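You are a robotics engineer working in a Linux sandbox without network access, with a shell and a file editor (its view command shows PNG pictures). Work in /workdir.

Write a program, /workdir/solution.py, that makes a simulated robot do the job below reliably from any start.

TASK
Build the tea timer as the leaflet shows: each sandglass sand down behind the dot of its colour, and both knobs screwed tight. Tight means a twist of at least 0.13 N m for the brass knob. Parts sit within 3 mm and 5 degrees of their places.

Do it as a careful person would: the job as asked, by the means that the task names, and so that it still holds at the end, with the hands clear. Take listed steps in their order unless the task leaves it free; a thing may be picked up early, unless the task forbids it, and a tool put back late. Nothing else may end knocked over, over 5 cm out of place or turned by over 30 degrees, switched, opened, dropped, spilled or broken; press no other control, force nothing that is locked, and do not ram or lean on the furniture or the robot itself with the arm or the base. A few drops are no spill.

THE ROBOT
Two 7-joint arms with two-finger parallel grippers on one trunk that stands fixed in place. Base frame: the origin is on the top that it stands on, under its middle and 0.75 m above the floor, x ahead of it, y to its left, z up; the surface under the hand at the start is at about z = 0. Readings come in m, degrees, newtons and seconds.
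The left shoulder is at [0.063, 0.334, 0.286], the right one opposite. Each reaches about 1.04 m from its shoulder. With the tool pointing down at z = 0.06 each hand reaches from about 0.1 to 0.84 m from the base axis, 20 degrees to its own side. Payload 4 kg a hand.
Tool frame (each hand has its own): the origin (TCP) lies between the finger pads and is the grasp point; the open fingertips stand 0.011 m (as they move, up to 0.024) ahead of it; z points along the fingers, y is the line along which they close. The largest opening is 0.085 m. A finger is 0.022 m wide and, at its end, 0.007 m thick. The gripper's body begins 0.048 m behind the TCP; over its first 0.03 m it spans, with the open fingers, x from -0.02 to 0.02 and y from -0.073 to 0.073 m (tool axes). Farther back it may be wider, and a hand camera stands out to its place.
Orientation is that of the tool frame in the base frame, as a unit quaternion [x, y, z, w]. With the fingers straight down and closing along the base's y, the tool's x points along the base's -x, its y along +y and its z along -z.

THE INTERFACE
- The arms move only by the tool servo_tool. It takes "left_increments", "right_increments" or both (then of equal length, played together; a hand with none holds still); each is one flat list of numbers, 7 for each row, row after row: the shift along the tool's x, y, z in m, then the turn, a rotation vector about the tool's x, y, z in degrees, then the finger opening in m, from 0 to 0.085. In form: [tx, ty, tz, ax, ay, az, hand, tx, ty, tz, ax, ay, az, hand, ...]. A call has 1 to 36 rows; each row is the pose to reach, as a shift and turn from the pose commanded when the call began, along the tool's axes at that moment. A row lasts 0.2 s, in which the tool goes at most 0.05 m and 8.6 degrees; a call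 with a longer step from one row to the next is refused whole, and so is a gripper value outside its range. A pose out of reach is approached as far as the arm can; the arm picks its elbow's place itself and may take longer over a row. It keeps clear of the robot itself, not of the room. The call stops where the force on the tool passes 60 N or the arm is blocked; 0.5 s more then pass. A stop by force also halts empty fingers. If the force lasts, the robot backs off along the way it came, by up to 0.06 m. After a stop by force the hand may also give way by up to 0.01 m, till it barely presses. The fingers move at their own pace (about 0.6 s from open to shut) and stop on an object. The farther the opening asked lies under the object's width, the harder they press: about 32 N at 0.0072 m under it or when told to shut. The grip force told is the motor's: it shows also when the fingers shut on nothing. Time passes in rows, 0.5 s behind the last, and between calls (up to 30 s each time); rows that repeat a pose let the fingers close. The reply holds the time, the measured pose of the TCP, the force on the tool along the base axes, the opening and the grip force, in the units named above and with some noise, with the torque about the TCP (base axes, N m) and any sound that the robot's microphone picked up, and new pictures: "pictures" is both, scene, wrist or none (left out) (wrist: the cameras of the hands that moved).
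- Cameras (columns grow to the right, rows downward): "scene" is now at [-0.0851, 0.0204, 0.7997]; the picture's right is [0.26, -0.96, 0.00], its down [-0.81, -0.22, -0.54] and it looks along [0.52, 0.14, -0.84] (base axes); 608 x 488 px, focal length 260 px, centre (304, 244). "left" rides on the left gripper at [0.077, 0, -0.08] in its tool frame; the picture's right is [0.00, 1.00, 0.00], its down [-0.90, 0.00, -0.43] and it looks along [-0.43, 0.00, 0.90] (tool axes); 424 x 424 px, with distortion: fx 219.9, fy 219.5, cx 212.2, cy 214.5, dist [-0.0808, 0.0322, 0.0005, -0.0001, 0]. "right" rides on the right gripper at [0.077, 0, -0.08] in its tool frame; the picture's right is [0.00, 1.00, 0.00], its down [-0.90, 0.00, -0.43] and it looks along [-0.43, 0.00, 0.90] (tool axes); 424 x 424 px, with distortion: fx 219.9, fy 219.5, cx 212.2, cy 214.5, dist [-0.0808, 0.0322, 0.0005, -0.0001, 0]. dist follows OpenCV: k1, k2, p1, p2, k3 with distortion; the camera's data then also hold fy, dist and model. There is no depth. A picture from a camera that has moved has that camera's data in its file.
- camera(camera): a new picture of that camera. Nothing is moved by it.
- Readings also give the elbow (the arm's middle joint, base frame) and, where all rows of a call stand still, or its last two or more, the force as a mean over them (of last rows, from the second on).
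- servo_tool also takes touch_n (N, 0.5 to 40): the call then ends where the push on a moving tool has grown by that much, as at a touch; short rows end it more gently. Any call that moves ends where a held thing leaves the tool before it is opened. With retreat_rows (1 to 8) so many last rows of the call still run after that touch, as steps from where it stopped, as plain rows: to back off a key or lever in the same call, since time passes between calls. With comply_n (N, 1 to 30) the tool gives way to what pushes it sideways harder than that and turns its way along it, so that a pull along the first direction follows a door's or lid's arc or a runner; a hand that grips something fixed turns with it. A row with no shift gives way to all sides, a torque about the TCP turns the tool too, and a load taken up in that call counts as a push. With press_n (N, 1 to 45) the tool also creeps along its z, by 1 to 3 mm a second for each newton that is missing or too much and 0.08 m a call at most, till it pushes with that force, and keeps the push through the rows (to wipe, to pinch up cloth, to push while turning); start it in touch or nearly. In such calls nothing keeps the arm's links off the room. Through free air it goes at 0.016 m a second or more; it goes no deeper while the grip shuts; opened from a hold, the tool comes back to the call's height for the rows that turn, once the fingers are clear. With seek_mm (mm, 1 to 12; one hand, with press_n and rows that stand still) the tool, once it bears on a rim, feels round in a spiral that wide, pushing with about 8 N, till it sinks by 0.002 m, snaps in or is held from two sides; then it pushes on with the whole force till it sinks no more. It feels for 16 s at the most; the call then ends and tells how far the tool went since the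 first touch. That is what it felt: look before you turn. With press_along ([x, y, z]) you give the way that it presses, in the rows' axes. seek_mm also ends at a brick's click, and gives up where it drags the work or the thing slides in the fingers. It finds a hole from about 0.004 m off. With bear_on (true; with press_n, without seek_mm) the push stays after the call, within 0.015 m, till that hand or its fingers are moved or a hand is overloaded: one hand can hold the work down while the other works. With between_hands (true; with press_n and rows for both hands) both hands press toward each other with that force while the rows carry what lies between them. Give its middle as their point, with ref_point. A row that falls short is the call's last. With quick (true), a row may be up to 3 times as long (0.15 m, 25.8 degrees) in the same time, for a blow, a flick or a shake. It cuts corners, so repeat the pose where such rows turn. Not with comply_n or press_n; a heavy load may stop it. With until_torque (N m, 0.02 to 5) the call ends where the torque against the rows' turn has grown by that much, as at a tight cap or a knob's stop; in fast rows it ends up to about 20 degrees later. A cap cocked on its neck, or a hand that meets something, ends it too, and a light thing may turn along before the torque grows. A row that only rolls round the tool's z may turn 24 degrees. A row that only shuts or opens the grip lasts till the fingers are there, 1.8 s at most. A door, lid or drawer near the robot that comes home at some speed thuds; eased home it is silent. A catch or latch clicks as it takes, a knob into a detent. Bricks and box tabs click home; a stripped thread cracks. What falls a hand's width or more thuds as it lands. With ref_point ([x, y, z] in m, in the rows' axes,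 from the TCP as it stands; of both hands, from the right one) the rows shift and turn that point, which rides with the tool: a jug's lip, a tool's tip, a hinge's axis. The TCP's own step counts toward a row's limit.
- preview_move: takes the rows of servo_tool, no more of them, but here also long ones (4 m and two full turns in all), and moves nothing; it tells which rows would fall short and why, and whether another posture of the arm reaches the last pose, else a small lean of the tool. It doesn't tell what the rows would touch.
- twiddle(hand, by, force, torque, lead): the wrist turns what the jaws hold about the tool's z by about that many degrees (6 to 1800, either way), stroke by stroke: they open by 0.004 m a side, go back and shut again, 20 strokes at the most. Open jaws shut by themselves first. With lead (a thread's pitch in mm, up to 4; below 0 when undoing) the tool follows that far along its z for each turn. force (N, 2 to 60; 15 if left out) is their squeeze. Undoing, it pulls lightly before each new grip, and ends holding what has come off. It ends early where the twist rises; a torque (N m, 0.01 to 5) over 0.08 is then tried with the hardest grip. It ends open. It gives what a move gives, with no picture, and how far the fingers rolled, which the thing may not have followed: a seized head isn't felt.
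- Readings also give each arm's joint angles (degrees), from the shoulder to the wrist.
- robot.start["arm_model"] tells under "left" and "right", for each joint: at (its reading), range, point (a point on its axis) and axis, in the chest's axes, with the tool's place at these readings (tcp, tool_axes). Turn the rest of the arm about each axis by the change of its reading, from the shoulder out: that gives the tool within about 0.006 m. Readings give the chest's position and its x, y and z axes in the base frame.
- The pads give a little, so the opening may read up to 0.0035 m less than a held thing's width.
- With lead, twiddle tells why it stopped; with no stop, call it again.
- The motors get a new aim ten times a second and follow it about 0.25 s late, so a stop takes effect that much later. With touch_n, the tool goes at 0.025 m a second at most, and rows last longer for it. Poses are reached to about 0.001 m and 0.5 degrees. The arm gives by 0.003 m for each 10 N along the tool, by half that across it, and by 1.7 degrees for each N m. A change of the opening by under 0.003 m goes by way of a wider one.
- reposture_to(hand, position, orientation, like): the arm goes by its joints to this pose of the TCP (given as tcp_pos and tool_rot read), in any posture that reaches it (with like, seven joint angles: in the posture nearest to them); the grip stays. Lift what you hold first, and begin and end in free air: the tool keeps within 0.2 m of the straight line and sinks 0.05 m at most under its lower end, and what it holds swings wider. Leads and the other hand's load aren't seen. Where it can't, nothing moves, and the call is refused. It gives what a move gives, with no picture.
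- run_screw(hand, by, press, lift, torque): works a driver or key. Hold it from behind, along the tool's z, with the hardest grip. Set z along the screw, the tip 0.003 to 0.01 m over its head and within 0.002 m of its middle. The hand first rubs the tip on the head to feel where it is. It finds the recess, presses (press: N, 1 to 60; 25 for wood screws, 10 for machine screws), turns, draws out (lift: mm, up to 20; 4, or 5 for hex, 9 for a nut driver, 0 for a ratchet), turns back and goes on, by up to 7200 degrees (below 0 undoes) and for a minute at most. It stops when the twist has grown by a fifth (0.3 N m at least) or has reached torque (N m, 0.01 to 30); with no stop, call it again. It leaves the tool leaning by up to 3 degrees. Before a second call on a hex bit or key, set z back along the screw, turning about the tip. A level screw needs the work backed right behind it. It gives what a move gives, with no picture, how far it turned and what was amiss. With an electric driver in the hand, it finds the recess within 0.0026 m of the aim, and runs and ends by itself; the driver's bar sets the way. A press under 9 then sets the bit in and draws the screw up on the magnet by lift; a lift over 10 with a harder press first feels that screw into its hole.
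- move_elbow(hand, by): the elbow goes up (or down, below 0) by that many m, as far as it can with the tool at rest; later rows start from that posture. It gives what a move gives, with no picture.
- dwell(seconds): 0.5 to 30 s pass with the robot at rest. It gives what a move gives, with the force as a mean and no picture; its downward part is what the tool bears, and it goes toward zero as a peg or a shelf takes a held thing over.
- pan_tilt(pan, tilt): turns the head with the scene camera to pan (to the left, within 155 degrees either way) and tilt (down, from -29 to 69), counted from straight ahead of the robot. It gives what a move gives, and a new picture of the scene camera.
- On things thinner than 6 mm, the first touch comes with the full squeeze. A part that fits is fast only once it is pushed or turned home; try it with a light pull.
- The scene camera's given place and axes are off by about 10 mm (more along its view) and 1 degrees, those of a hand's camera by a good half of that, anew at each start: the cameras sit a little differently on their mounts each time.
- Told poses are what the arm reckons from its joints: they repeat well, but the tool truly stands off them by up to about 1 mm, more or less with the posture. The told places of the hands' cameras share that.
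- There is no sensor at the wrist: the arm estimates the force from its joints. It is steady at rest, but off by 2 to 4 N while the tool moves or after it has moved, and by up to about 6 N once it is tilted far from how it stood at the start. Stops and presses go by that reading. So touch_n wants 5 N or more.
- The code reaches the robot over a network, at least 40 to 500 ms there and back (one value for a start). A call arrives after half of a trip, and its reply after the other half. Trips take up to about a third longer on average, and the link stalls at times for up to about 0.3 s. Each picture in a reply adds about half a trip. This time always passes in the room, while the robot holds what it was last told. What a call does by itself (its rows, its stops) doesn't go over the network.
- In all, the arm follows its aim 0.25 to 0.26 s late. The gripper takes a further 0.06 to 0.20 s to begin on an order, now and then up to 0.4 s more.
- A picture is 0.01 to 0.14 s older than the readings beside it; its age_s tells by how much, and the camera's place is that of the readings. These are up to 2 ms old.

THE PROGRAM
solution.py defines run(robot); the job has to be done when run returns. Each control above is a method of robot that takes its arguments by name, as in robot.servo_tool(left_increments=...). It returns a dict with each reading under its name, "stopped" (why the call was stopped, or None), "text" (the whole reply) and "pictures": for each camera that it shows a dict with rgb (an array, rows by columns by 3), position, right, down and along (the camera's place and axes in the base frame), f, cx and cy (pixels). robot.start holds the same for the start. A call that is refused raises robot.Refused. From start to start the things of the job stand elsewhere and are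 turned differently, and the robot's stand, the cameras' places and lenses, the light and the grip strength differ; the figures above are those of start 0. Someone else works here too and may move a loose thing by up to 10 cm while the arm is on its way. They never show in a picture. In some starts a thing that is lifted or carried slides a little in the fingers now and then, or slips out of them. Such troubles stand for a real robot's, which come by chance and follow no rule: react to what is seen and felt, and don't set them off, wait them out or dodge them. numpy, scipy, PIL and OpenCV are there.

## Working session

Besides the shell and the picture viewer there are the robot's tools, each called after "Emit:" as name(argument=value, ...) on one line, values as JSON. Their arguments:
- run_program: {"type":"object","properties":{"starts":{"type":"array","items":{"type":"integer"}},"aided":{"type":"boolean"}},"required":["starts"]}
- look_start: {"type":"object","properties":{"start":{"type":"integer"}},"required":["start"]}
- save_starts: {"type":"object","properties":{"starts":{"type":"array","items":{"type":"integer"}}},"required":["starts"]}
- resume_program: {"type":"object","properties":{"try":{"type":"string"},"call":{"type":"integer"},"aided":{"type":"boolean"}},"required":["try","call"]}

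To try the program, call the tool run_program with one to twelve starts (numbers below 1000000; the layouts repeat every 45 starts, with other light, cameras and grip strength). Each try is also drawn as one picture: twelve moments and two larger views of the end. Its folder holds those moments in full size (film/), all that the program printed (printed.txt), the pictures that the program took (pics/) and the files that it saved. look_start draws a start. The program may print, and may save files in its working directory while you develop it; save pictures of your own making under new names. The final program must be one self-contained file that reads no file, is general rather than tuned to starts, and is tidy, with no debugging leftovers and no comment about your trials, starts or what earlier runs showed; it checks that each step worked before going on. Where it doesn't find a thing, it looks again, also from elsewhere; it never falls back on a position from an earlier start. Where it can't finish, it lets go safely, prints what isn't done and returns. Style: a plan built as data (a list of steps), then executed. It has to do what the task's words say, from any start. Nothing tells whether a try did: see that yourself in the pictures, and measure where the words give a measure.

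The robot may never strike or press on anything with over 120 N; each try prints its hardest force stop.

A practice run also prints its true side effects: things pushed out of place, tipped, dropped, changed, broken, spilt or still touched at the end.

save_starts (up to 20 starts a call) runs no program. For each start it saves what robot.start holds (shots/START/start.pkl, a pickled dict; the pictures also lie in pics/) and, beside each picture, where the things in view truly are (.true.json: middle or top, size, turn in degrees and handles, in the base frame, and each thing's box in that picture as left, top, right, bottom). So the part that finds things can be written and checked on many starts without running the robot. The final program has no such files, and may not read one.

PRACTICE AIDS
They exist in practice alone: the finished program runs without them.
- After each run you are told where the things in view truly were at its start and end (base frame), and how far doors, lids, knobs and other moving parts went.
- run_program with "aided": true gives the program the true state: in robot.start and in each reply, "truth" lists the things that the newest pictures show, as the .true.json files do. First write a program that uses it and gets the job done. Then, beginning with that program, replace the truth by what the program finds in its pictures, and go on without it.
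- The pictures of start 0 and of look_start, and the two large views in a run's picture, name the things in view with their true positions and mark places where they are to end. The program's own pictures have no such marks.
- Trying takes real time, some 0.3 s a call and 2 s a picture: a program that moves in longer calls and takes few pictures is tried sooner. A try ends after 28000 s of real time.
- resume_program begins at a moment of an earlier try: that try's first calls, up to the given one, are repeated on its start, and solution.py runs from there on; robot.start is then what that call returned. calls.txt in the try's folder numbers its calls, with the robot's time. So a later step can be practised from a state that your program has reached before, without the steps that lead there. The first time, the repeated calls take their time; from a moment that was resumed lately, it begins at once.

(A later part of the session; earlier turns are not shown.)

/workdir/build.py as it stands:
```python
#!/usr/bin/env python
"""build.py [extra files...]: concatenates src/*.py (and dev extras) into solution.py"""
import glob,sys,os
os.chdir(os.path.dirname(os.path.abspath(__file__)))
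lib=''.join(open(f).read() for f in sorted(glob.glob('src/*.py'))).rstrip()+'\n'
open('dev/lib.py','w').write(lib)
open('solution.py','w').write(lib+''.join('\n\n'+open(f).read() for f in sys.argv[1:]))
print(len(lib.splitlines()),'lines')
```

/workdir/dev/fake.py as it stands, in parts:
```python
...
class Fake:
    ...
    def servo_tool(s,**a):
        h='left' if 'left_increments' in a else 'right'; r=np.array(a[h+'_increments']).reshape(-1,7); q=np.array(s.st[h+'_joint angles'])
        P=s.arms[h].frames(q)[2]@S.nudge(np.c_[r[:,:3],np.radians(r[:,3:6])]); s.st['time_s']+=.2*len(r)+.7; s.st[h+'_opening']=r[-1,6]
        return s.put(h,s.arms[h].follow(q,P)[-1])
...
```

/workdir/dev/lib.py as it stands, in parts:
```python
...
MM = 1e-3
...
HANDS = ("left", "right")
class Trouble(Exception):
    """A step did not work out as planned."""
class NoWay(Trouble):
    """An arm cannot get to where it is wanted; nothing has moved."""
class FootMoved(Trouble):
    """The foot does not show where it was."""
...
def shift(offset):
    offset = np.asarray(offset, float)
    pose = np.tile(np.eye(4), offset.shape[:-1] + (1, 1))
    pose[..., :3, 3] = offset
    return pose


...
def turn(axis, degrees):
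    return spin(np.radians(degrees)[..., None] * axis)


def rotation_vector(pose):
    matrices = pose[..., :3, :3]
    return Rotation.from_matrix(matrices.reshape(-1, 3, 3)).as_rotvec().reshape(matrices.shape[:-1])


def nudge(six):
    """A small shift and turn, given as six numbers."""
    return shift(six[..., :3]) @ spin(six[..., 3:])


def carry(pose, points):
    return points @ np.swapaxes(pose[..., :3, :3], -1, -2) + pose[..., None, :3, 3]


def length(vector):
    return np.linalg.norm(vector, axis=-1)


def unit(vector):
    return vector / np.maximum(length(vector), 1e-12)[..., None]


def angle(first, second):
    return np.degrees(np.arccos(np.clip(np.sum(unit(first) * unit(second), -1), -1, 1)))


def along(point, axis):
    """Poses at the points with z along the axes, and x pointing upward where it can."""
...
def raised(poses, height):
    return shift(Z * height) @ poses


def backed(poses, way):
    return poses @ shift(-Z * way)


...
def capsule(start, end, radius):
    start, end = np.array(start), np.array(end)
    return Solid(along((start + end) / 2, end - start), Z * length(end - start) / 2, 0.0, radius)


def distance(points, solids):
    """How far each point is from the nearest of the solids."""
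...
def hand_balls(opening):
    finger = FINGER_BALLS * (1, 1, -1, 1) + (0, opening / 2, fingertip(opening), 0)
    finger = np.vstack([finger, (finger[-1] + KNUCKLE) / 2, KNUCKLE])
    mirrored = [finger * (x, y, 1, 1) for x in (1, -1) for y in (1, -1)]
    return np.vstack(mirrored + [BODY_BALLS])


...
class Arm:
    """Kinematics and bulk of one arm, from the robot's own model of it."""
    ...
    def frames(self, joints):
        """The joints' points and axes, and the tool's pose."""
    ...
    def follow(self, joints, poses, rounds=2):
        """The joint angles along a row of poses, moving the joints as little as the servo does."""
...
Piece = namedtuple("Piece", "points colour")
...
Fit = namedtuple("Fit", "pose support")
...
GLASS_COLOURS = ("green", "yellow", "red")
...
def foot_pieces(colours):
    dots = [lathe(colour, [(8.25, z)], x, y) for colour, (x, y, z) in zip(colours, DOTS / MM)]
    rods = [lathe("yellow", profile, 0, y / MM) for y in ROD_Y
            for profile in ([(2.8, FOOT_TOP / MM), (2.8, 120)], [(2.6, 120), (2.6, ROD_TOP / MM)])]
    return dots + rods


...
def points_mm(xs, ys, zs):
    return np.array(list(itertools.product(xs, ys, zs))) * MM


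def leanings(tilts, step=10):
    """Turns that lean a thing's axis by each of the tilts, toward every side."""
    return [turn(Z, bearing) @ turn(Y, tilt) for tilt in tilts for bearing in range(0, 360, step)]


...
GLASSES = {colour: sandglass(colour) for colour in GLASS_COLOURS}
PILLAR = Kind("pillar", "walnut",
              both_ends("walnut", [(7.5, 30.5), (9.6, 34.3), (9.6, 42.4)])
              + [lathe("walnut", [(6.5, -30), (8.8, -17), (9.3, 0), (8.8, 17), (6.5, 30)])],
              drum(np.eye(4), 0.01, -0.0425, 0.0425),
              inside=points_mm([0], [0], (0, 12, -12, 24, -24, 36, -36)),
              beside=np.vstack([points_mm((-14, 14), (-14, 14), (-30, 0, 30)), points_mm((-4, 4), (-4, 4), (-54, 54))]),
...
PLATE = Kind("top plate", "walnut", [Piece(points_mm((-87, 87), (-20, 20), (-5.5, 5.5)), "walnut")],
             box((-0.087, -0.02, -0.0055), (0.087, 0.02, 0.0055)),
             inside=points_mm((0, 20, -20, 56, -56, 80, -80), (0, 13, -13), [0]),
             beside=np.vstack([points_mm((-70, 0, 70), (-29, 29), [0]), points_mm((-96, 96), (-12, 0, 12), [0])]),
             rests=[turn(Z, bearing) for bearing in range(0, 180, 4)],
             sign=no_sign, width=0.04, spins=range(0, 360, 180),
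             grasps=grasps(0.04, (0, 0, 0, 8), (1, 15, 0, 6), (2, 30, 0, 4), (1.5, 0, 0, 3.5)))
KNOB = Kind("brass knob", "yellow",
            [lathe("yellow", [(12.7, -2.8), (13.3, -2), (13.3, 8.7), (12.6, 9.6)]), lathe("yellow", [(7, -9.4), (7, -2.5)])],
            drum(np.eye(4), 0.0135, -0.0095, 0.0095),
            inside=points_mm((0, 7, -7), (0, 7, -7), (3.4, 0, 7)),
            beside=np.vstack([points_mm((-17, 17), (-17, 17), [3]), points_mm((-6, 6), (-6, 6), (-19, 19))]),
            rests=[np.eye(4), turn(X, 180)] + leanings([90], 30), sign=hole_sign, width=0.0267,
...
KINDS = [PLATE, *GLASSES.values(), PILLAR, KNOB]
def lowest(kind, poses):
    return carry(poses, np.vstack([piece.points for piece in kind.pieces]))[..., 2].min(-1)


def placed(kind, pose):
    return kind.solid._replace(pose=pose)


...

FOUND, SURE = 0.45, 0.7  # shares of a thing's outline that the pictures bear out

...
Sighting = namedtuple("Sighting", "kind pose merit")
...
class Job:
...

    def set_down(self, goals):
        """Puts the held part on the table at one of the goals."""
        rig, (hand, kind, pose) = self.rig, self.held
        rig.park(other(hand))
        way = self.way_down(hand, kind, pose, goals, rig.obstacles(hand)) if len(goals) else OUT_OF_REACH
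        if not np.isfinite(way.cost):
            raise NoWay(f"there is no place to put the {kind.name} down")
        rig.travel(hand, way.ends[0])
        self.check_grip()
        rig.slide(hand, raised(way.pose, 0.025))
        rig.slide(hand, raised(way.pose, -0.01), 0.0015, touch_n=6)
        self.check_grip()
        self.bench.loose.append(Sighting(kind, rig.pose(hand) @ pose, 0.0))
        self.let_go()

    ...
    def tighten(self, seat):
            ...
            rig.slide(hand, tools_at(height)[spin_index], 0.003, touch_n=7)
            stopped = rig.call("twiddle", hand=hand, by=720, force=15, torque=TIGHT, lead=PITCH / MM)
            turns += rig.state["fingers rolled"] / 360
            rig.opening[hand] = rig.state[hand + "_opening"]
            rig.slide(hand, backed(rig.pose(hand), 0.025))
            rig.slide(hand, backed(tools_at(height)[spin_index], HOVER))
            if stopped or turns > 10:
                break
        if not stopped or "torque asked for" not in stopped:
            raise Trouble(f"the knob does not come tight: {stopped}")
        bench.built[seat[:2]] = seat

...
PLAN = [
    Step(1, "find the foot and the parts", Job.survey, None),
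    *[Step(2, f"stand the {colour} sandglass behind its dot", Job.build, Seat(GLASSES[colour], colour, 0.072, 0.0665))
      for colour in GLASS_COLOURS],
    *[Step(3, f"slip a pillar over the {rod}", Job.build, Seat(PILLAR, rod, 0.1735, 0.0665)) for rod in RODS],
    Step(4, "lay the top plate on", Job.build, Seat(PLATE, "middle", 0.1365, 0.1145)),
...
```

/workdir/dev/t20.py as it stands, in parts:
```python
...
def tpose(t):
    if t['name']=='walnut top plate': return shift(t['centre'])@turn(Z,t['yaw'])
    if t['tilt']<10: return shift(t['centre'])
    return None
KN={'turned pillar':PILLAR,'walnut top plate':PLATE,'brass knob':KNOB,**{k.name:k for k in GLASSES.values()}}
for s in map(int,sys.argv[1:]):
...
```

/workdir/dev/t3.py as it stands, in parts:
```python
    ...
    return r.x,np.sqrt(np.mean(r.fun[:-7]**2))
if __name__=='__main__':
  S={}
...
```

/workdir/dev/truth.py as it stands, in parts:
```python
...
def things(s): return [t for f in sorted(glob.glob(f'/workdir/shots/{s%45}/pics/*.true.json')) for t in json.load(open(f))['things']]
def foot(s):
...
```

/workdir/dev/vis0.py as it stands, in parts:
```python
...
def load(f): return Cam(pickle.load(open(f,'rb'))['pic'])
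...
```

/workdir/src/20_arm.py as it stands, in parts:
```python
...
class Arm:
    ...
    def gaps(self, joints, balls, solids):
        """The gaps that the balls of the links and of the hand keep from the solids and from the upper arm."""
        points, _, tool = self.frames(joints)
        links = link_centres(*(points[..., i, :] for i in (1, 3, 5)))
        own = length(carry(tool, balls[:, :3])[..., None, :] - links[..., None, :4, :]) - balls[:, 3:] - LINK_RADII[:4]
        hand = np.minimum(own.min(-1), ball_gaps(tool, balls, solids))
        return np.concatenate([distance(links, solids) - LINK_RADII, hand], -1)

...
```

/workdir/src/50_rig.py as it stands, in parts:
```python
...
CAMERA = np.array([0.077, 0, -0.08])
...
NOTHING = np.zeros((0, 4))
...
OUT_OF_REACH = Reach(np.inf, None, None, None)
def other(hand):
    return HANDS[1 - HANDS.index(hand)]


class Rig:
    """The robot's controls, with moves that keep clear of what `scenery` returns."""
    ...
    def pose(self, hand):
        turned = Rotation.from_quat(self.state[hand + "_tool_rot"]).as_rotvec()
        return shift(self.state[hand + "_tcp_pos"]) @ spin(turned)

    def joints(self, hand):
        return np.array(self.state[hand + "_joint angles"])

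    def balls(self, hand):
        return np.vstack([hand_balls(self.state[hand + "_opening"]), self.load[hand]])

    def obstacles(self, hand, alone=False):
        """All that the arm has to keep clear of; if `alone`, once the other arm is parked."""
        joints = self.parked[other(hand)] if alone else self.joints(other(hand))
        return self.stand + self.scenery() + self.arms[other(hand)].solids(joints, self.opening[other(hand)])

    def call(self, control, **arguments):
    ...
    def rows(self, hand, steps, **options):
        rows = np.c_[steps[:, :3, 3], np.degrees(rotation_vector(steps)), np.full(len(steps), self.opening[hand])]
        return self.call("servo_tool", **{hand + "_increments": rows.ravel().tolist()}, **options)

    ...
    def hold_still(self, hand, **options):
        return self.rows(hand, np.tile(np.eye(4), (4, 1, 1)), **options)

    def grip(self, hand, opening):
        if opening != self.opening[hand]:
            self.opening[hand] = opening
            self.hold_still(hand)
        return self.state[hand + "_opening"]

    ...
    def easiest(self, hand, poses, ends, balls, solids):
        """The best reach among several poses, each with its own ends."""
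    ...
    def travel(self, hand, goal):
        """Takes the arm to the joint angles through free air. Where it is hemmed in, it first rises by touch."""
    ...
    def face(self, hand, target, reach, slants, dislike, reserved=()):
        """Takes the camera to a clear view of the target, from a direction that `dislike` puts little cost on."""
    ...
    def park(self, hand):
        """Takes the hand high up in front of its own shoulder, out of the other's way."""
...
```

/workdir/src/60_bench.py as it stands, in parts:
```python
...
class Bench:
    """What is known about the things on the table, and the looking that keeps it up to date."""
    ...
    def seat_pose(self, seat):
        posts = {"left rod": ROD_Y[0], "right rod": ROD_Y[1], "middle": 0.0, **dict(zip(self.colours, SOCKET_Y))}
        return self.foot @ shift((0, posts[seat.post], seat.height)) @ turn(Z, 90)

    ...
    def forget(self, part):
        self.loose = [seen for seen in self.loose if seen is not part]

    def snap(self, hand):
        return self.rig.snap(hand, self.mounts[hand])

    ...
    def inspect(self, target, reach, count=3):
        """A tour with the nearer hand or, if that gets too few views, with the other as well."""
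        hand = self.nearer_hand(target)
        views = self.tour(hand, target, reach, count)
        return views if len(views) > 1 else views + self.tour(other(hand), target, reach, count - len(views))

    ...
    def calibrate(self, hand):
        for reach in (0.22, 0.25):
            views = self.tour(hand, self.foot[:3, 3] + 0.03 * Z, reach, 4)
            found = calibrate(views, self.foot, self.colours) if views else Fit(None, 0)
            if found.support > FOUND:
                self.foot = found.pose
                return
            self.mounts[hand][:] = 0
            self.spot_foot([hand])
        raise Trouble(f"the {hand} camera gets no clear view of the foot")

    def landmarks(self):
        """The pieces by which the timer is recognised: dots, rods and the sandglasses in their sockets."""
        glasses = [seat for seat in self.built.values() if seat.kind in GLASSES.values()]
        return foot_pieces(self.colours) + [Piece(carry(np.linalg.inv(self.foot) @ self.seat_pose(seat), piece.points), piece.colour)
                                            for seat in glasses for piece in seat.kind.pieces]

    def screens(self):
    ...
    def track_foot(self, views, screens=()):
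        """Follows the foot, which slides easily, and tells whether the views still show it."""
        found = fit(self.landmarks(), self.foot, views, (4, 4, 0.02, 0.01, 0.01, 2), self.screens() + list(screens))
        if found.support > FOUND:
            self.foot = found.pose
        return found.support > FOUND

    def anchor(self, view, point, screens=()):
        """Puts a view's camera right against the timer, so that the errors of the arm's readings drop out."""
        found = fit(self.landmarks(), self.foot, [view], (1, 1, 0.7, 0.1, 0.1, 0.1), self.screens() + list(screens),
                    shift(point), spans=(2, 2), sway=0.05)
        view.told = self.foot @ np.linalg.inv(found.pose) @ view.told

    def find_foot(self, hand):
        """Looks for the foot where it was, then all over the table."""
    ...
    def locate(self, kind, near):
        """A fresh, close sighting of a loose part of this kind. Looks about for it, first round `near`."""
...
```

```bash
cd /workdir && cat > src/70_job.py <<'E'
# ---------------------------------------------------------------- the job

HOVER = 0.06          # the hand comes and goes along its own axis, from this far back
LIFT = 0.07
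OVERHEAD = 0.155      # parts are carried in with their lower end this high
SQUEEZE = 0.009       # the opening asked for lies this much under a part's width
TIGHT = 0.2           # N m
PITCH = 0.001

# A part in the fingers: the hand, its kind and its pose in the tool frame.
Held = namedtuple("Held", "hand kind pose")
# A way to pick a part up, with the opening of the fingers as they come.
Pick = namedtuple("Pick", "cost hand way opening")
NO_PICK = Pick(np.inf, None, OUT_OF_REACH, None)


def cheapest(*options):
    return min(options, key=lambda option: option.cost)


def upright(kind, poses):
    """The same poses of a round part with x pointing up, as far as it can."""
    return poses if kind is PLATE else along(poses[..., :3, 3], poses[..., :3, 2])


def spun(kind, poses):
    """The poses turned about the part's axis in every way that lets the fingers close level."""
    every = (upright(kind, np.array(poses))[:, None] @ turn(Z, kind.spins)).reshape(-1, 4, 4)
    return every[(np.abs(every[:, 2, 2]) > 0.98) | (np.abs(every[:, 2, 1]) < 0.1)]


def covering(kind, pose):
    """Balls round a held part, in the tool frame."""
    points = points_mm(range(-75, 76, 15), (-9, 9), [0]) if kind is PLATE else kind.solid.half * np.linspace(-0.8, 0.8, 7)[:, None]
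    return np.c_[carry(pose, points), np.full(len(points), 0.015)]


class Job:
    def __init__(self, robot, plan):
        self.bench = Bench(robot, [step.seat.kind for step in plan if step.action is Job.build])
        self.rig = self.bench.rig
        self.held = None
        self.last_place = None

    def survey(self, _):
        self.bench.survey()
        self.last_place = self.bench.foot[:3, 3]

    # ---- picking

    def way_down(self, hand, kind, in_hand, goals, solids):
        """The best way to set a part down at one of the goals and to leave it there."""
        tools = spun(kind, goals) @ np.linalg.inv(in_hand)
        on_timer = distance(goals[0][:3, 3] * (1, 1, 0), self.bench.timer()) <= 0
        rise = OVERHEAD - lowest(kind, goals[0]) if on_timer else LIFT
        return self.rig.easiest(hand, tools, [raised(tools, rise), backed(tools, HOVER)], hand_balls(kind.width + 0.007), solids)

    def way_up(self, hand, part, grasp, solids):
        """The best way to pick a part up with this grasp."""
        tools, best = spun(part.kind, [part.pose]) @ grasp.pose, NO_PICK
        for extra, opening in ((0, part.kind.width + 0.018), (1.5, part.kind.width + 0.008)):
            if extra < best.cost - 1:
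                way = self.rig.easiest(hand, tools, [backed(tools, HOVER), raised(tools, LIFT)], hand_balls(opening), solids)
                best = cheapest(best, Pick(way.cost + extra + grasp.cost, hand, way, opening))
        return best

    def choose(self, part, goals):
        """The best pick that also lets the part be set down at one of the goals."""
        best = NO_PICK
        with self.bench.without(part):
            solids = {hand: self.rig.obstacles(hand, alone=True) for hand in HANDS}
        for grasp, hand in itertools.product(sorted(part.kind.grasps, key=lambda grasp: grasp.cost), HANDS):
            pick = self.way_up(hand, part, grasp, solids[hand]) if grasp.cost + 1 < best.cost else NO_PICK
            if pick.cost < best.cost:
                down = self.way_down(hand, part.kind, np.linalg.inv(grasp.pose), goals, solids[hand])
                best = cheapest(best, pick._replace(cost=pick.cost + down.cost))
        return best

    def pick(self, part, views, pick):
        rig, bench, hand, kind = self.rig, self.bench, pick.hand, part.kind
        rig.park(other(hand))
        rig.grip(hand, pick.opening)
        rig.travel(hand, pick.way.ends[0])
        self.last_place = part.pose[:3, 3]
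        with bench.without(part):
            view, solids = bench.snap(hand), bench.solids()
        if fit(kind.pieces, part.pose, [view], (2, 2, 1, 0.3, 0.3, 1), solids, spans=(3, 2)).support < 0.2:
            raise Trouble(f"the {kind.name} is no longer where it was seen")
        again = fit(kind.pieces, part.pose, views + [view], (2, 2, 2, 0.01, 0.01, 0.01), solids, spans=(3, 2, 2))
        tool = shift(again.pose[:3, 3] - part.pose[:3, 3]) @ pick.way.pose
        rig.slide(hand, backed(tool, 0.04))
        if rig.slide(hand, tool, 0.003, touch_n=7) and length(rig.pose(hand)[:3, 3] - tool[:3, 3]) > 0.009:
            rig.slide(hand, backed(tool, HOVER))
            raise Trouble(f"the fingers met something on their way to the {kind.name}")
        if abs(rig.grip(hand, kind.width - SQUEEZE) - kind.width) > 0.004:
            rig.grip(hand, pick.opening)
            rig.slide(hand, backed(tool, HOVER))
            raise Trouble(f"the fingers did not close on the {kind.name}")
        bench.forget(part)
        bench.unused.remove(kind)
        self.hold(hand, kind, np.linalg.inv(rig.pose(hand)) @ upright(kind, again.pose))
        rig.slide(hand, raised(rig.pose(hand), 0.02), 0.004)
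        rig.slide(hand, raised(rig.pose(hand), LIFT - 0.02))
        self.check_grip()

    def hold(self, hand, kind, pose):
        self.held = Held(hand, kind, pose)
        self.rig.load[hand] = covering(kind, pose)

    def held_pose(self):
        return self.rig.pose(self.held.hand) @ self.held.pose

    def height(self):
        return self.held_pose()[2, 3]

    def empty_hand(self):
        self.last_place = self.held_pose()[:3, 3]
        self.bench.unused.append(self.held.kind)
        self.rig.load[self.held.hand], self.held = NOTHING, None

    def let_go(self):
        """Opens the fingers just clear of the part and draws the hand back."""
        hand, kind, _ = self.held
        self.empty_hand()
        self.rig.grip(hand, kind.width + 0.007)
        self.rig.slide(hand, backed(self.rig.pose(hand), HOVER), 0.008)

    def check_grip(self):
        hand, kind, _ = self.held
        if self.rig.state[hand + "_opening"] < kind.width - 0.006:
            self.empty_hand()
            raise Trouble(f"the {kind.name} slipped out of the fingers")

    def resting_poses(self, kind):
        """Free places on the table beside the foot, with the part upright or lying."""
        rests = [np.eye(4)] + ([] if kind is PLATE else leanings([90], 45))
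        spots = [self.bench.foot @ shift((x, y, 0)) for x in (-0.085, 0.085) for y in (0, 0.05, -0.05)]
        poses = np.array([spot @ raised(rest, -lowest(kind, rest)) @ turn(Z, 90) for spot in spots for rest in rests])
        solids = self.rig.stand + self.bench.solids()[1:]
        return poses[distance(carry(poses, np.vstack([piece.points for piece in kind.pieces])), solids).min(-1) > 0.012]

    def set_down(self, goals):
        """Puts the held part on the table at one of the goals."""
        rig, (hand, kind, pose) = self.rig, self.held
        rig.park(other(hand))
        way = self.way_down(hand, kind, pose, goals, rig.obstacles(hand)) if len(goals) else OUT_OF_REACH
        if not np.isfinite(way.cost):
            raise NoWay(f"there is no place to put the {kind.name} down")
        rig.travel(hand, way.ends[0])
        self.check_grip()
        rig.slide(hand, raised(way.pose, 0.025))
        rig.slide(hand, raised(way.pose, -0.01), 0.0015, touch_n=6)
        self.check_grip()
        self.bench.loose.append(Sighting(kind, self.held_pose(), 0.0))
        self.let_go()

    def put_aside(self):
        if self.held:
            self.set_down(self.resting_poses(self.held.kind))

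    def restage(self, part, views, seat):
        """Sets a part down in a pose from which it can be taken to its seat or, failing that, lays it down."""
        with self.bench.without(part):
            goals = self.resting_poses(part.kind)
            costs = np.array([self.choose(Sighting(part.kind, goal, 0.0), [self.bench.seat_pose(seat)]).cost for goal in goals])
        for good in (costs < costs.min(initial=np.inf) + 1, costs < np.inf, goals[:, 2, 2] < 0.5):
            pick = self.choose(part, goals[good]) if good.any() else NO_PICK
            if pick.hand:
                self.pick(part, views, pick)
                return self.set_down(goals[good])
        raise Trouble(f"no hand can take the {part.kind.name} as it lies")

    def fetch(self, seat):
        """Gets a part into a hand that can bring it to its seat, setting it down on the way if need be."""
        for _ in range(4):
            part, views = self.bench.locate(seat.kind, self.last_place)
            pick = self.choose(part, [self.bench.seat_pose(seat)])
            if pick.hand:
                return self.pick(part, views, pick)
            self.restage(part, views, seat)
        raise Trouble(f"no hand can take the {seat.kind.name} to its seat")

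    # ---- placing

    def bring(self, seat):
        """Carries the held part over its seat, and has the other hand's camera watch from the side."""
        rig, bench, (hand, kind, pose) = self.rig, self.bench, self.held
        rig.park(other(hand))
        way = self.way_down(hand, kind, pose, [bench.seat_pose(seat)], rig.obstacles(hand))
        if not np.isfinite(way.cost):
            raise NoWay(f"the {kind.name} cannot be brought to its seat as it is held")
        rig.travel(hand, way.ends[0])
        self.check_grip()
        target = bench.seat_pose(seat._replace(height=lowest(kind, shift(Z * seat.entry)) + 0.01))[:3, 3]
        reserved = [solid for joints in (way.joints, way.ends[1]) for solid in rig.arms[hand].solids(joints, kind.width)]
        if not rig.face(other(hand), target, 0.21, (45, 58, 70), lambda rays: 3 - 3 * np.abs(rays @ way.pose[:3, 1]), reserved):
            raise NoWay(f"the {other(hand)} camera gets no view of the seat")

    def gauge(self, seat):
        """Measures the held part against the timer. It can only have slid or swung between the pads."""
        bench, (hand, kind, pose) = self.bench, self.held
        tool, timer = self.rig.pose(hand), bench.timer()
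        views, screens = [bench.snap(other(hand)), bench.snap(hand)], [placed(kind, tool @ pose)]
        if not bench.track_foot(views, screens):
            raise FootMoved("the foot is no longer where it was seen")
        for view in views:
            bench.anchor(view, bench.seat_pose(seat._replace(height=seat.entry))[:3, 3], screens)

        def measure(start, slid, swung):
            found = fit(kind.pieces, start, views, (slid, 1.5, slid, 0.2, swung, 0.2), timer, tool, sway=0.2).pose
            return Fit(found, borne_out(kind.pieces, found, views[0], timer))

        found = measure(tool @ pose, 3, 1 if kind is KNOB else 3)
        if found.support < 0.55:
            starts = [raised(tool, -sunk) @ turn(Y, swung) @ pose for sunk in (0, 0.007) for swung in range(-35, 36, 7)]
            wide = max((measure(start, 6, 8) for start in starts), key=lambda found: found.support)
            found = wide if wide.support > max(found.support + 0.15, FOUND) else found
        if found.support > 0.25:
            self.hold(hand, kind, np.linalg.inv(tool) @ found.pose)
        return views

    def aim(self, seat, height):
        """The tool's pose that holds the part straight over its seat, its middle at this height."""
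        goal = self.bench.seat_pose(seat._replace(height=height))
        spin_now = np.degrees(rotation_vector(np.linalg.inv(goal) @ self.held_pose()))[2]
        if self.held.kind is PLATE:
            spin_now = 180 * np.round(spin_now / 180)
        return goal @ turn(Z, spin_now) @ np.linalg.inv(self.held.pose)

    def align(self, seat):
        """Brings the part over its entry, till a fresh look has next to nothing to correct."""
        for _ in range(4):
            self.rig.slide(self.held.hand, self.aim(seat, seat.entry + 0.007), 0.008)
            self.check_grip()
            before = self.aim(seat, seat.entry)
            views = self.gauge(seat)
            if length(self.aim(seat, seat.entry)[:3, 3] - before[:3, 3]) < 0.0015:
                break
        return views

    def lower(self, seat):
        """Lowers the part till it touches, slowly where it enters and where it comes to sit."""
        for height, stride in ((seat.entry - 0.004, 0.001), (seat.height + 0.004, 0.003), (seat.height - 0.006, 0.001)):
            if height < self.height() and self.rig.slide(self.held.hand, self.aim(seat, height), stride, touch_n=6):
                break
        self.check_grip()

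    def press(self, **options):
        hand = self.held.hand
        self.rig.hold_still(hand, press_n=8, press_along=(-self.rig.pose(hand)[2, :3]).tolist(), **options)
        self.check_grip()

    def insert(self, seat):
        rig, (hand, kind, _) = self.rig, self.held
        self.bring(seat)
        self.gauge(seat)
        rig.slide(hand, self.aim(seat, self.height()), 0.005)
        for attempt in range(4):
            if kind.sign(kind, self.aim(seat, seat.entry + 0.007) @ self.held.pose, self.align(seat)[0], []) < -0.5:
                self.hold(hand, kind, self.held.pose @ turn(X, 180))
                break
            self.lower(seat)
            if self.height() > seat.height + 0.002:
                self.press(**({"seek_mm": 1 + attempt} if attempt else {}))
                if self.height() < seat.entry - 0.003:
                    self.lower(seat)
            self.gauge(seat)
            if self.height() < seat.height + 0.0022:
                return
        rig.slide(hand, raised(rig.pose(hand), OVERHEAD - lowest(kind, self.held_pose())), 0.005)
        raise Trouble(f"the {kind.name} does not go in as it is held")

    def seated(self, seat, views):
        """Whether the views show the part of a seat in its place, and where they show it."""
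        bench = self.bench
        bench.track_foot(views, [placed(seat.kind, bench.seat_pose(seat))])
        goal = bench.seat_pose(seat)
        solids = [solid for solid in bench.timer() if length(solid.pose[:3, 3] - goal[:3, 3]) > 0.012]
        lean = 0.5 if seat.kind in (KNOB, PLATE) else 3
        pose, support = fit(seat.kind.pieces, goal, views, (2, 2, 2, lean, lean, 1), solids)
        off = pose[:3, 3] - goal[:3, 3]
        return support > 0.35 and length(off[:2]) < 0.003 and abs(off[2]) < 0.003 and angle(pose[:3, 2], Z) < 5, pose

    def verify(self, seat):
        """Looks whether the part sits, and once more from other sides before it says no."""
        bench = self.bench
        good, pose = self.seated(seat, [bench.snap(hand) for hand in HANDS])
        if not good:
            bench.loose.append(Sighting(seat.kind, pose, 0.0))
            views = bench.inspect(bench.seat_pose(seat)[:3, 3], 0.2)
            with bench.without(bench.loose[-1]):
                if not self.seated(seat, views)[0]:
                    raise Trouble(f"the {seat.kind.name} does not sit in its place")
            bench.loose.pop()
        bench.unused.remove(seat.kind)
        bench.built[seat[:2]] = seat

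    def build(self, seat):
        self.put_aside()
        self.fetch(seat)
        try:
            self.insert(seat)
        except FootMoved:
            hand = self.held.hand
            self.rig.slide(hand, raised(self.rig.pose(hand), OVERHEAD - lowest(seat.kind, self.held_pose())), 0.005)
            self.bench.find_foot(other(hand))
            self.insert(seat)
        self.let_go()
        self.verify(seat)

    # ---- screwing

    def tighten(self, seat):
        rig, bench = self.rig, self.bench
        grasp, opening = raised(cheapest(*KNOB.grasps).pose, 0.0015), KNOB.width + 0.012
        tools = spun(KNOB, [bench.seat_pose(seat)]) @ grasp
        ways = {hand: rig.easiest(hand, tools, [backed(tools, HOVER), tools @ turn(Z, 170)], hand_balls(opening),
                                  rig.obstacles(hand, alone=True)) for hand in HANDS}
        hand = min(HANDS, key=lambda name: ways[name].cost)
        if not np.isfinite(ways[hand].cost):
            raise NoWay("no hand can turn the knob")
        on_foot = np.linalg.inv(bench.foot) @ ways[hand].pose
        rig.park(other(hand))
        rig.grip(hand, opening)
        rig.travel(hand, ways[hand].ends[0])
        for _ in range(6):
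            if not bench.track_foot([bench.snap(hand)]):
                bench.find_foot(hand)
                raise FootMoved("the foot is no longer where it was seen")
            tool = bench.foot @ on_foot
            rig.slide(hand, backed(tool, 0.03))
            rig.slide(hand, tool, 0.003, touch_n=7)
            stopped = rig.call("twiddle", hand=hand, by=720, force=15, torque=TIGHT, lead=PITCH / MM)
            rig.opening[hand] = rig.state[hand + "_opening"]
            rig.slide(hand, backed(rig.pose(hand), 0.03))
            rig.slide(hand, backed(tool, HOVER))
            if stopped:
                break
        if "torque asked for" not in str(stopped):
            raise Trouble(f"the knob does not come tight: {stopped}")
        if not self.seated(seat, bench.inspect(bench.seat_pose(seat)[:3, 3], 0.2))[0]:
            raise Trouble("the knob is not down on the plate")
        bench.built[seat[:2]] = seat

    def finish(self, _):
        self.put_aside()
        for hand in HANDS:
            self.rig.park(hand)


E
python - <<'E'
def sub(f,a,b,n=1):
    s=open(f).read(); assert s.count(a)>=1,(f,a); open(f,'w').write(s.replace(a,b) if n==0 else s.replace(a,b,n))
f='src/30_view.py'
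s=open(f).read().rstrip()+'''


def borne_out(pieces, pose, view, solids):
    """The share of a thing's outline that one view bears out."""
    return fit(pieces, pose, [view], np.full(6, 1e-3), solids, spans=[2]).support


'''
open(f,'w').write(s)
f='src/60_bench.py'
sub(f,'''    def snap(self, hand):''','''    @contextlib.contextmanager
    def without(self, part):
        """Leaves a loose part out of account for a while."""
        loose = self.loose
        self.forget(part)
        try:
            yield
        finally:
            self.loose = loose

    def snap(self, hand):''')
sub(f,'''        """The pieces by which the timer is recognised: dots, rods and the sandglasses in their sockets."""
        glasses = [seat for seat in self.built.values() if seat.kind in GLASSES.values()]
        return foot_pieces(self.colours) + [Piece(carry(np.linalg.inv(self.foot) @ self.seat_pose(seat), piece.points), piece.colour)
                                            for seat in glasses for piece in seat.kind.pieces]
''','''        """The pieces by which the timer is recognised: dots, rods, and the sandglasses and plate once they sit."""
        seats = [seat for seat in self.built.values() if seat.kind not in (PILLAR, KNOB)]
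        return foot_pieces(self.colours) + [Piece(carry(np.linalg.inv(self.foot) @ self.seat_pose(seat), piece.points), piece.colour)
                                            for seat in seats for piece in seat.kind.pieces]
''')
sub(f,'''        if found.support > FOUND:
            self.foot = found.pose
        return found.support > FOUND
''','''        if found.support > TRACKED:
            self.foot = found.pose
        return found.support > TRACKED
''')
sub('src/45_find.py',"FOUND, SURE = 0.45, 0.7 ","TRACKED, FOUND, SURE = 0.3, 0.45, 0.7 ")
sub('src/50_rig.py','''        joints = self.parked[other(hand)] if alone else self.joints(other(hand))
        return self.stand + self.scenery() + self.arms[other(hand)].solids(joints, self.opening[other(hand)])
''','''        rival = other(hand)
        joints = self.parked[rival] if alone else self.joints(rival)
        solids = self.stand + self.scenery() + self.arms[rival].solids(joints, self.opening[rival])
        if len(self.load[rival]):
            solids.append(capsule(*carry(self.arms[rival].frames(joints)[2], self.load[rival][[0, -1], :3]), 0.022))
        return solids
''')
E
cat > dev/x_log.py <<'E'
import pickle,time,traceback,functools
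np.set_printoptions(precision=1,suppress=True,linewidth=250)
_run=run
_TN={'pillar':'turned pillar','top plate':'walnut top plate'}
class _Abort(BaseException): pass
class _Rec:
    def __init__(s,r,save=True):
        s.r=r; s.Refused=r.Refused; s.start=r.start; s.n=0; s.truth={}; s.t=0; s.pics=0; s.raises=0
        s.f=open('tape.pkl','wb') if save else None; s.g=open('snaps.pkl','wb') if save else None; s.log=open('log.txt','w'); s.dump(('start',{},dict(r.start)))
    def dump(s,x):
        if s.f: pickle.dump(x,s.f); s.f.flush()
    def say(s,*a): print(f'[{s.n} t{s.t:.0f}]',*a,file=s.log,flush=True)
    def __getattr__(s,name):
        def call(**a):
            s.n+=1
            if s.t>_LIMIT[0] or s.raises>_LIMIT[1]: raise _Abort()
            try: rep=getattr(s.r,name)(**a)
            except s.Refused as e: s.dump((name,a,str(e))); s.say('REFUSED',name,e); raise
            s.dump((name,a,dict(rep))); s.t=rep.get('time_s',s.t)
            if name=='camera':
                s.pics+=1; new={}
                for t in rep.get('truth') or []: new.setdefault(t['name'],[]).append(t)
                for k,v in new.items(): s.truth[k]=(v+[t for t in s.truth.get(k,[]) if all(length(np.array(t['centre'])-u['centre'])>0.02 for u in v)])[:2 if k in('turned pillar','brass knob') else 1]
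            if rep.get('stopped') and 'changed by as much' not in rep['stopped']: s.say('STOP',name,rep['stopped'][:150])
            for l in rep.get('text','').split('\n'):
                if any(k in l.lower() for k in('sound','thud','heard','click','crack','sank','felt','short')) and 'changed by as much' not in l: s.say('TXT',l[:170])
            return rep
        return call
    def err(s,kind,pose):
        ts=s.truth.get(_TN.get(kind.name,kind.name))
        if not ts: return ''
        t=min(ts,key=lambda t:length(pose[:3,3]-t['centre']))
        return f"err{(pose[:3,3]-t['centre'])*1000} tilt {angle(pose[:3,2],Z):.0f}/{t['tilt']}"
    def snapshot(s,name,a):
        if not s.g: return
        j=s.job; b=j.bench; r=j.rig; seat=lambda x:(x.kind.name,*x[1:])
        d=dict(n=s.n,name=name,seat=seat(a[0]) if a and isinstance(a[0],Seat) else None,mounts=b.mounts,room=[tuple(x) for x in b.room],unseen=[tuple(x) for x in b.unseen],foot=b.foot,colours=b.colours,unused=[k.name for k in b.unused],
               loose=[seat(x) for x in b.loose],built=[seat(x) for x in b.built.values()],held=j.held and (j.held.hand,j.held.kind.name,j.held.pose),last=j.last_place,opening=r.opening,parked=r.parked)
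        pickle.dump(d,s.g); s.g.flush()
_LIMIT=[2200,5]
def _hook(cls,name,after,snap=False):
    raw=getattr(cls,name)
    def f(self,*a,**k):
        if snap: R.snapshot(name,a)
        try: r=raw(self,*a,**k)
        except Trouble as e:
            if not getattr(e,'said',0): R.say('RAISE',name,e); e.said=1
            if name in('build','tighten','survey'): R.raises+=1
            raise
        after(self,r,*a,**k); return r
    setattr(cls,name,f)
def _install():
    global fit,borne_out
    rawfit=fit; rawb=borne_out; R.bs=[]
    def fit(*a,**k):
        r=rawfit(*a,**k); R.last=r; return r
    def borne_out(*a):
        r=rawb(*a); R.bs.append(r); return r
    def bs():
        r=f'{R.bs[0]:.2f}'+(f' wide {max(R.bs[1:]):.2f}' if R.bs[1:] else '') if R.bs else ''; R.bs.clear(); return r
    _hook(Job,'__init__',lambda s,*a:setattr(R,'job',s))
    _hook(Bench,'calibrate',lambda s,r,h:R.say('calib',h,s.mounts[h][:3]*1000,np.degrees(s.mounts[h][3:]),s.foot[:3,3]*1000,round(R.last.support,2)))
    _hook(Bench,'review',lambda s,r,v,*a:R.say('review',len(v),' | '.join(f'{x.kind.name} {x.merit:.2f} {R.err(x.kind,x.pose)}' for x in r)),True)
    _hook(Bench,'track_foot',lambda s,r,*a:setattr(R,'foot',f"foot {s.foot[:2,3]*1000} {np.degrees(rotation_vector(s.foot))[2]:.1f} s{R.last.support:.2f}") or r or R.say('  LOST',R.foot),True)
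    _hook(Job,'choose',lambda s,r,p,*a:p.merit and R.say('choose',p.kind.name,p.pose[:3,3]*1000,r.hand,round(r.cost,1),*(() if r.hand is None else ('lean',round(angle(r.way.pose[:3,2],-p.pose[:3,2])),'open',round(r.opening*1000)))))
    _hook(Job,'pick',lambda s,r,*a:R.say('picked',s.held.hand,'open',s.rig.state[s.held.hand+'_opening'],'grip',s.rig.state[s.held.hand+'_grip_force'],'in hand',s.held.pose[:3,3]*1000,np.degrees(s.held.pose[:3,2])),True)
    _hook(Job,'gauge',lambda s,r,seat:R.say('  gauge',R.foot,'part',bs(),s.held.pose[:3,3]*1000,np.degrees(s.held.pose[0,2]).round(1),'off',(s.held_pose()[:3,3]-s.bench.seat_pose(seat)[:3,3])*1000,R.err(seat.kind,s.held_pose())),True)
    st=lambda s:('F',np.array(s.rig.state[s.held.hand+'_ft_force']),'at',s.held_pose()[:3,3]*1000)
    _hook(Job,'lower',lambda s,r,seat:R.say('  lower',bool(s.rig.state['stopped']),round((s.height()-seat.height)*1000,1),*st(s)))
    _hook(Job,'press',lambda s,r,**k:R.say('  PRESS',k,*st(s)))
    _hook(Job,'seated',lambda s,r,seat,v:R.say('seated',r[0],round(R.last.support,2),(r[1][:3,3]-s.bench.seat_pose(seat)[:3,3])*1000,R.err(seat.kind,r[1]),R.foot),True)
    _hook(Job,'set_down',lambda s,r,*a:R.say('set down',s.last_place*1000),True)
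    _hook(Rig,'face',lambda s,r,h,*a:r or R.say('no view',h))
    _hook(Rig,'call',lambda s,r,c,**a:c=='twiddle' and R.say('twiddle',s.state['fingers rolled'],r,s.pose(a['hand'])[:3,3]*1000,R.foot))
    raws=Rig.slide
    def slide(s,h,goal,*a,**k):
        r=raws(s,h,goal,*a,**k); e=(s.pose(h)[:3,3]-goal[:3,3])*1000
        if not r and length(e)>2: R.say('  slide off',e,s.joints(h))
        return r
    Rig.slide=slide
    for n in('insert','fetch','tighten','verify','bring','survey','build','restage'): _hook(Job,n,lambda *a:None,True)
    _hook(Rig,'route',lambda *a:None)
    PLAN[:]=[s._replace(action=getattr(Job,s.action.__name__)) for s in PLAN]
def run(robot,save=True):
    global R
    R=_Rec(robot,save); _install(); t0=time.time(); c0=time.process_time()
    try: _run(R)
    except _Abort: print('WATCHDOG')
    except Exception: traceback.print_exc(file=R.log); R.log.flush(); print('CRASH',traceback.format_exc()[-300:])
    print(R.n,'calls',R.pics,'pics',round(R.t),'s sim',round(time.time()-t0),'s real',round(time.process_time()-c0),'s cpu')
E
cat > dev/kinsim.py <<'E'
"""kinsim.py starts : the whole plan on a kinematic stand-in with perfect sight (start+100: lying parts the other way round)"""
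import lib; from lib import *
import sys,pickle,truth,time
np.set_printoptions(precision=2,suppress=True,linewidth=200)
KN={'turned pillar':PILLAR,'walnut top plate':PLATE,'brass knob':KNOB,**{k.name:k for k in GLASSES.values()}}
class Fake:
    class Refused(Exception): pass
    def __init__(s,n):
        s.start=pickle.load(open(f'/workdir/shots/{n%100}/start.pkl','rb')); s.st=dict(s.start); s.arms={h:Arm(h,s.start) for h in HANDS}; s.calls=0; s.foot=shift(truth.foot(n%100))
        T=[]; s.parts=[]; s.held=None; s.tw=0
        for t in truth.things(n%100):
            if t['name'] in KN and not any(length(np.array(t['centre'])-u['centre'])<0.005 for u in T): T.append(t)
        for t in T:
            k=KN[t['name']]; P=shift(t['centre'])
            s.parts.append([k,P@turn(Z,t['yaw']) if k is PLATE else P if t['tilt']<10 else P@turn(Z,t['yaw']+(90 if n<100 else -90))@turn(Y,t['tilt'])])
    def tool(s,h): return s.arms[h].frames(np.array(s.st[h+'_joint angles']))[2]
    def put(s,h,q):
        T=s.arms[h].frames(q)[2]; s.st=dict(s.st); s.calls+=1
        s.st.update({h+'_joint angles':list(q),h+'_tcp_pos':list(T[:3,3]),h+'_tool_rot':list(Rotation.from_matrix(T[:3,:3]).as_quat()),'stopped':None})
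        if s.held and s.held[0]==h: s.held[1][1]=T@s.held[2]
        return s.st
    def reposture_to(s,hand,position,orientation,like):
        s.st['time_s']+=np.abs(np.array(like)-s.st[hand+'_joint angles']).max()/20+.7; return s.put(hand,np.array(like))
    def servo_tool(s,**a):
        h='left' if 'left_increments' in a else 'right'; r=np.array(a[h+'_increments']).reshape(-1,7); q=np.array(s.st[h+'_joint angles'])
        P=s.tool(h)@nudge(np.c_[r[:,:3],np.radians(r[:,3:6])]); s.st['time_s']+=.2*len(r)+.7; o=r[-1,6]
        if s.held and s.held[0]==h:
            k=s.held[1][0]
            if o>k.width: s.held=None
            else:
                o=k.width
                if 'touch_n' in a: P=P[:max(1,(lowest(k,P@s.held[2])>0).sum())]
        else:
            for p in s.parts:
                if o<p[0].width and distance(carry(s.tool(h),np.array([[0,0,0.018]])),[placed(*p)])[0]<0.001: s.held=(h,p,np.linalg.inv(s.tool(h))@p[1]); o=p[0].width
        s.st[h+'_opening']=o; Q=s.arms[h].follow(q,P)
        if (np.minimum(Q-s.arms[h].low,s.arms[h].high-Q)<2).any(): out.append('LIMIT')
        return s.put(h,Q[-1])
    def twiddle(s,hand,**a):
        s.tw+=1; s.servo_tool(**{hand+'_increments':[v for i in range(1,7) for v in(0,0,0,0,0,24*i,0.041)]}); s.st['stopped']='torque asked for' if s.tw%2==0 else None; return s.st
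class V:
    def __init__(s,T): s.c=carry(T,CAMERA[None])[0]
    def ray(s,p): return unit(p-s.c)
Rig.snap=lambda s,h,m:V(s.pose(h))
lib.fit=lambda pieces,pose,*a,**k:Fit(pose,1.0)
lib.borne_out=lambda *a:1.0
lib.spot_foot=lambda *a:(1,F.foot,GLASS_COLOURS)
lib.calibrate=lambda *a:Fit(F.foot,1)
Bench.anchor=lambda *a:None
for k in KINDS: k.sign=no_sign
def review(s,views,centre,span,guess=None):
    if len(views)<3: out.append(f'v{len(views)}')
    ps=[Sighting(k,P,1.0) for k,P in F.parts if not(F.held and F.held[1][1] is P) and distance(P[:3,3]*(1,1,0),s.timer())>0]
    s.loose=ps; return sorted(ps,key=lambda p:length(p.pose[:3,3]-centre))
Bench.review=review
def lower(s,seat): s.rig.slide(s.held.hand,s.aim(seat,seat.height))
Job.lower=lower
def wrap(cls,n,after):
    raw=getattr(cls,n)
    def f(s,*a,**k): r=raw(s,*a,**k); after(s,r,*a); return r
    setattr(cls,n,f)
wrap(Job,'pick',lambda s,r,p,v,k:out.append(f"| {p.kind.name[:2]} {k.hand[0]}{angle(k.way.pose[:3,2],-p.pose[:3,2]):.0f}:{k.cost:.1f}"))
wrap(Job,'set_down',lambda s,r,g:out.append(f"DOWN{angle(s.bench.loose[-1].pose[:3,2],Z):.0f}"))
def watched(s,r,seat):
    h=s.held.hand; c=V(s.rig.pose(other(h))).c; t=s.bench.seat_pose(seat._replace(height=lowest(seat.kind,shift(Z*seat.entry))+0.01))[:3,3]; ray=unit(t-c)
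    out.append(f"w{length(t-c)*100:.0f}/{angle(ray,-Z):.0f}/{min(angle(ray*(1,1,0),s.rig.pose(h)[:3,1]*k) for k in(1,-1)):.0f}")
wrap(Job,'bring',watched)
rr=Rig.route
def route(s,h,g):
    try: return rr(s,h,g)
    except NoWay: out.append('NOROUTE'); raise
Rig.route=route
lib.print=lambda t:out.append('['+t+']') if 'built' not in t else 0
if __name__=='__main__':
  for n in map(int,sys.argv[1:]):
    F=Fake(n); out=[]; t0=time.time(); run(F); print(n,' '.join(out)[:900],f"|| {F.calls}c {F.st['time_s']:.0f}s {time.time()-t0:.0f}cpu",flush=True)
E
python build.py dev/x_log.py && cd dev && timeout 550 python kinsim.py 2 29
```

```text
1541 lines
2 | gr r0:0.3 w21/45/55 | ye r20:1.4 w25/58/25 | re r20:1.5 w25/58/25 | pi r0:1.0 w25/70/40 | pi l20:1.9 NOROUTE NOROUTE NOROUTE NOROUTE NOROUTE NOROUTE w21/45/55 | to l0:0.4 NOROUTE NOROUTE NOROUTE NOROUTE NOROUTE NOROUTE NOROUTE NOROUTE w25/70/40 | br l0:0.6 NOROUTE w25/70/55 | br l0:0.9 w21/70/55 || 258c 688s 37cpu
29 | gr r20:1.4 w21/45/5 | ye l0:1.3 NOROUTE NOROUTE NOROUTE NOROUTE NOROUTE NOROUTE NOROUTE NOROUTE NOROUTE NOROUTE NOROUTE NOROUTE NOROUTE NOROUTE NOROUTE NOROUTE NOROUTE NOROUTE w30/45/35 | re r20:1.4 w25/58/25 | pi l20:1.6 NOROUTE NOROUTE NOROUTE NOROUTE NOROUTE w25/70/20 NOROUTE NOROUTE NOROUTE NOROUTE NOROUTE NOROUTE NOROUTE NOROUTE NOROUTE NOROUTE NOROUTE NOROUTE NOROUTE NOROUTE | pi r20:1.5 NOROUTE NOROUTE NOROUTE NOROUTE NOROUTE NOROUTE NOROUTE NOROUTE NOROUTE NOROUTE NOROUTE NOROUTE NOROUTE NOROUTE NOROUTE w21/45/0 NOROUTE | to l0:0.4 NOROUTE NOROUTE NOROUTE w25/70/40 | br l0:0.8 NOROUTE NOROUTE NOROUTE NOROUTE NOROUTE NOROUTE w25/70/55 NOROUTE NOROUTE NOROUTE NOROUTE NOROUTE NOROUTE NOROUTE NOROUTE NOROUTE NOROUTE NOROUTE NOROUTE NOROUTE NOROUTE NOROUTE NOROUTE NOROUTE NOROUTE NOROUTE NOROUTE NOROUTE NOROUTE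 NOROUTE NOROUTE NOROUTE NOROUTE NOROUTE NOROUTE | br l0:0.8 w21/70/50 || 288c 760s 147cpu
```

```bash
cd /workdir/dev && cat > t23.py <<'E'
import kinsim; from kinsim import *
import kinsim as K
np.set_printoptions(precision=0,suppress=True,linewidth=200)
k=[0]
def route(s,h,g):
    t0=time.time()
    try: return K.rr(s,h,g)
    except NoWay:
        a=s.arms[h]; b=s.balls(h); so=s.obstacles(h); q=s.joints(h)
        def w(q):
            gs=[a.gaps(q,b,[x]) for x in so]; i=int(np.argmin([x.min() for x in gs])); return f'{gs[i].min()*1000:.0f}mm solid{i-len(so)} ball{gs[i].argmin()}'
        print(h,q,w(q),s.pose(h)[:3,3]*1000,'->',g,w(g),a.frames(g)[2][:3,3]*1000,'other',s.joints(other(h)),f'{time.time()-t0:.1f}s'); k[0]+=1
        if k[0]>13: raise SystemExit
        raise
Rig.route=route
K.F=Fake(int(sys.argv[1])); K.out=[]; run(K.F)
E
python t23.py 2
```

```text
right [  9. -14.   0.  98.   5.  67. -10.] 42mm solid-6 ball64 [ 420. -297.  460.] -> [ 138.   76.   62.   97.   13.   65. -139.] 35mm solid-32 ball67 [230.  47. 168.] other [  80.   37.   22.   72.    1.   88. -135.] 1.3s
right [  9. -14.   0.  98.   5.  67. -10.] 42mm solid-6 ball64 [ 420. -297.  460.] -> [131.  78.  61.  88.   3.  73. -94.] 24mm solid-14 ball21 [230.  48. 120.] other [  80.   37.   22.   72.    1.   88. -135.] 0.6s
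right [  9. -14.   0.  98.   5.  67. -10.] 42mm solid-6 ball64 [ 420. -297.  460.] -> [132.  77.  62.  90.  16.  90. -16.] 23mm solid-3 ball33 [208. -10. 229.] other [  80.   37.   22.   72.    1.   88. -135.] 0.7s
right [  9. -14.   0.  98.   5.  67. -10.] 42mm solid-6 ball64 [ 420. -297.  460.] -> [ 133.   68.   50.   91.   25.   76. -148.] 33mm solid-32 ball67 [203.  70. 190.] other [  80.   37.   22.   72.    1.   88. -135.] 0.9s
right [  9. -14.   0.  98.   5.  67. -10.] 42mm solid-6 ball64 [ 420. -297.  460.] -> [ 130.   84.   59.   66.    6.  105. -117.] 28mm solid-33 ball40 [132.  65. 162.] other [  80.   37.   22.   72.    1.   88. -135.] 1.3s
right [  9. -14.   0.  98.   5.  67. -10.] 42mm solid-6 ball64 [ 420. -297.  460.] -> [ 137.   84.   59.   76.   17.   87. -137.] 38mm solid-33 ball43 [160. 106. 173.] other [  80.   37.   22.   72.    1.   88. -135.] 1.7s
right [  9. -14.   0.  98.   5.  67. -10.] 48mm solid-29 ball0 [ 420. -297.  460.] -> [ 137.   70.   48.   96.   23.   61. -108.] 26mm solid-33 ball43 [193.  91. 120.] other [ 54.  22.  -0. 106.  -0.  52.  36.] 1.3s
right [  9. -14.   0.  98.   5.  67. -10.] 48mm solid-29 ball0 [ 420. -297.  460.] -> [136.  81.  61.  77.   7.  90. -74.] 39mm solid-33 ball64 [149.  73. 158.] other [ 54.  22.  -0. 106.  -0.  52.  36.] 2.5s
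right [  9. -14.   0.  98.   5.  67. -10.] 48mm solid-29 ball0 [ 420. -297.  460.] -> [ 129.   87.   57.   75.   19.   81. -139.] 26mm solid-1 ball8 [228. 121. 141.] other [ 54.  22.  -0. 106.  -0.  52.  36.] 1.7s
right [  9. -14.   0.  98.   5.  67. -10.] 48mm solid-29 ball0 [ 420. -297.  460.] -> [-41. -72. -95.  86. -11.  81.  41.] 30mm solid-3 ball33 [169.  56. 230.] other [ 54.  22.  -0. 106.  -0.  52.  36.] 2.3s
right [  9. -14.   0.  98.   5.  67. -10.] 48mm solid-29 ball0 [ 420. -297.  460.] -> [138.  71.  66.  83.   3.  84. -70.] 37mm solid-7 ball68 [155.  68. 191.] other [ 54.  22.  -0. 106.  -0.  52.  36.] 1.2s
right [  9. -14.   0.  98.   5.  67. -10.] 48mm solid-29 ball0 [ 420. -297.  460.] -> [144.  69.  68. 102.   1.  52. -87.] 30mm solid-32 ball6 [192.  92. 149.] other [ 54.  22.  -0. 106.  -0.  52.  36.] 1.0s
right [  9. -14.   0.  98.   5.  67. -10.] 48mm solid-29 ball0 [ 420. -297.  460.] -> [ 134.   89.   73.   77.   -3.   86. -148.] 24mm solid-33 ball19 [196.  76. 144.] other [ 54.  22.  -0. 106.  -0.  52.  36.] 2.2s
right [  9. -14.   0.  98.   5.  67. -10.] 48mm solid-29 ball0 [ 420. -297.  460.] -> [ 137.   70.   48.   89.   21.   68. -104.] 44mm solid-33 ball42 [162. 116. 134.] other [ 54.  22.  -0. 106.  -0.  52.  36.] 2.0s
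```

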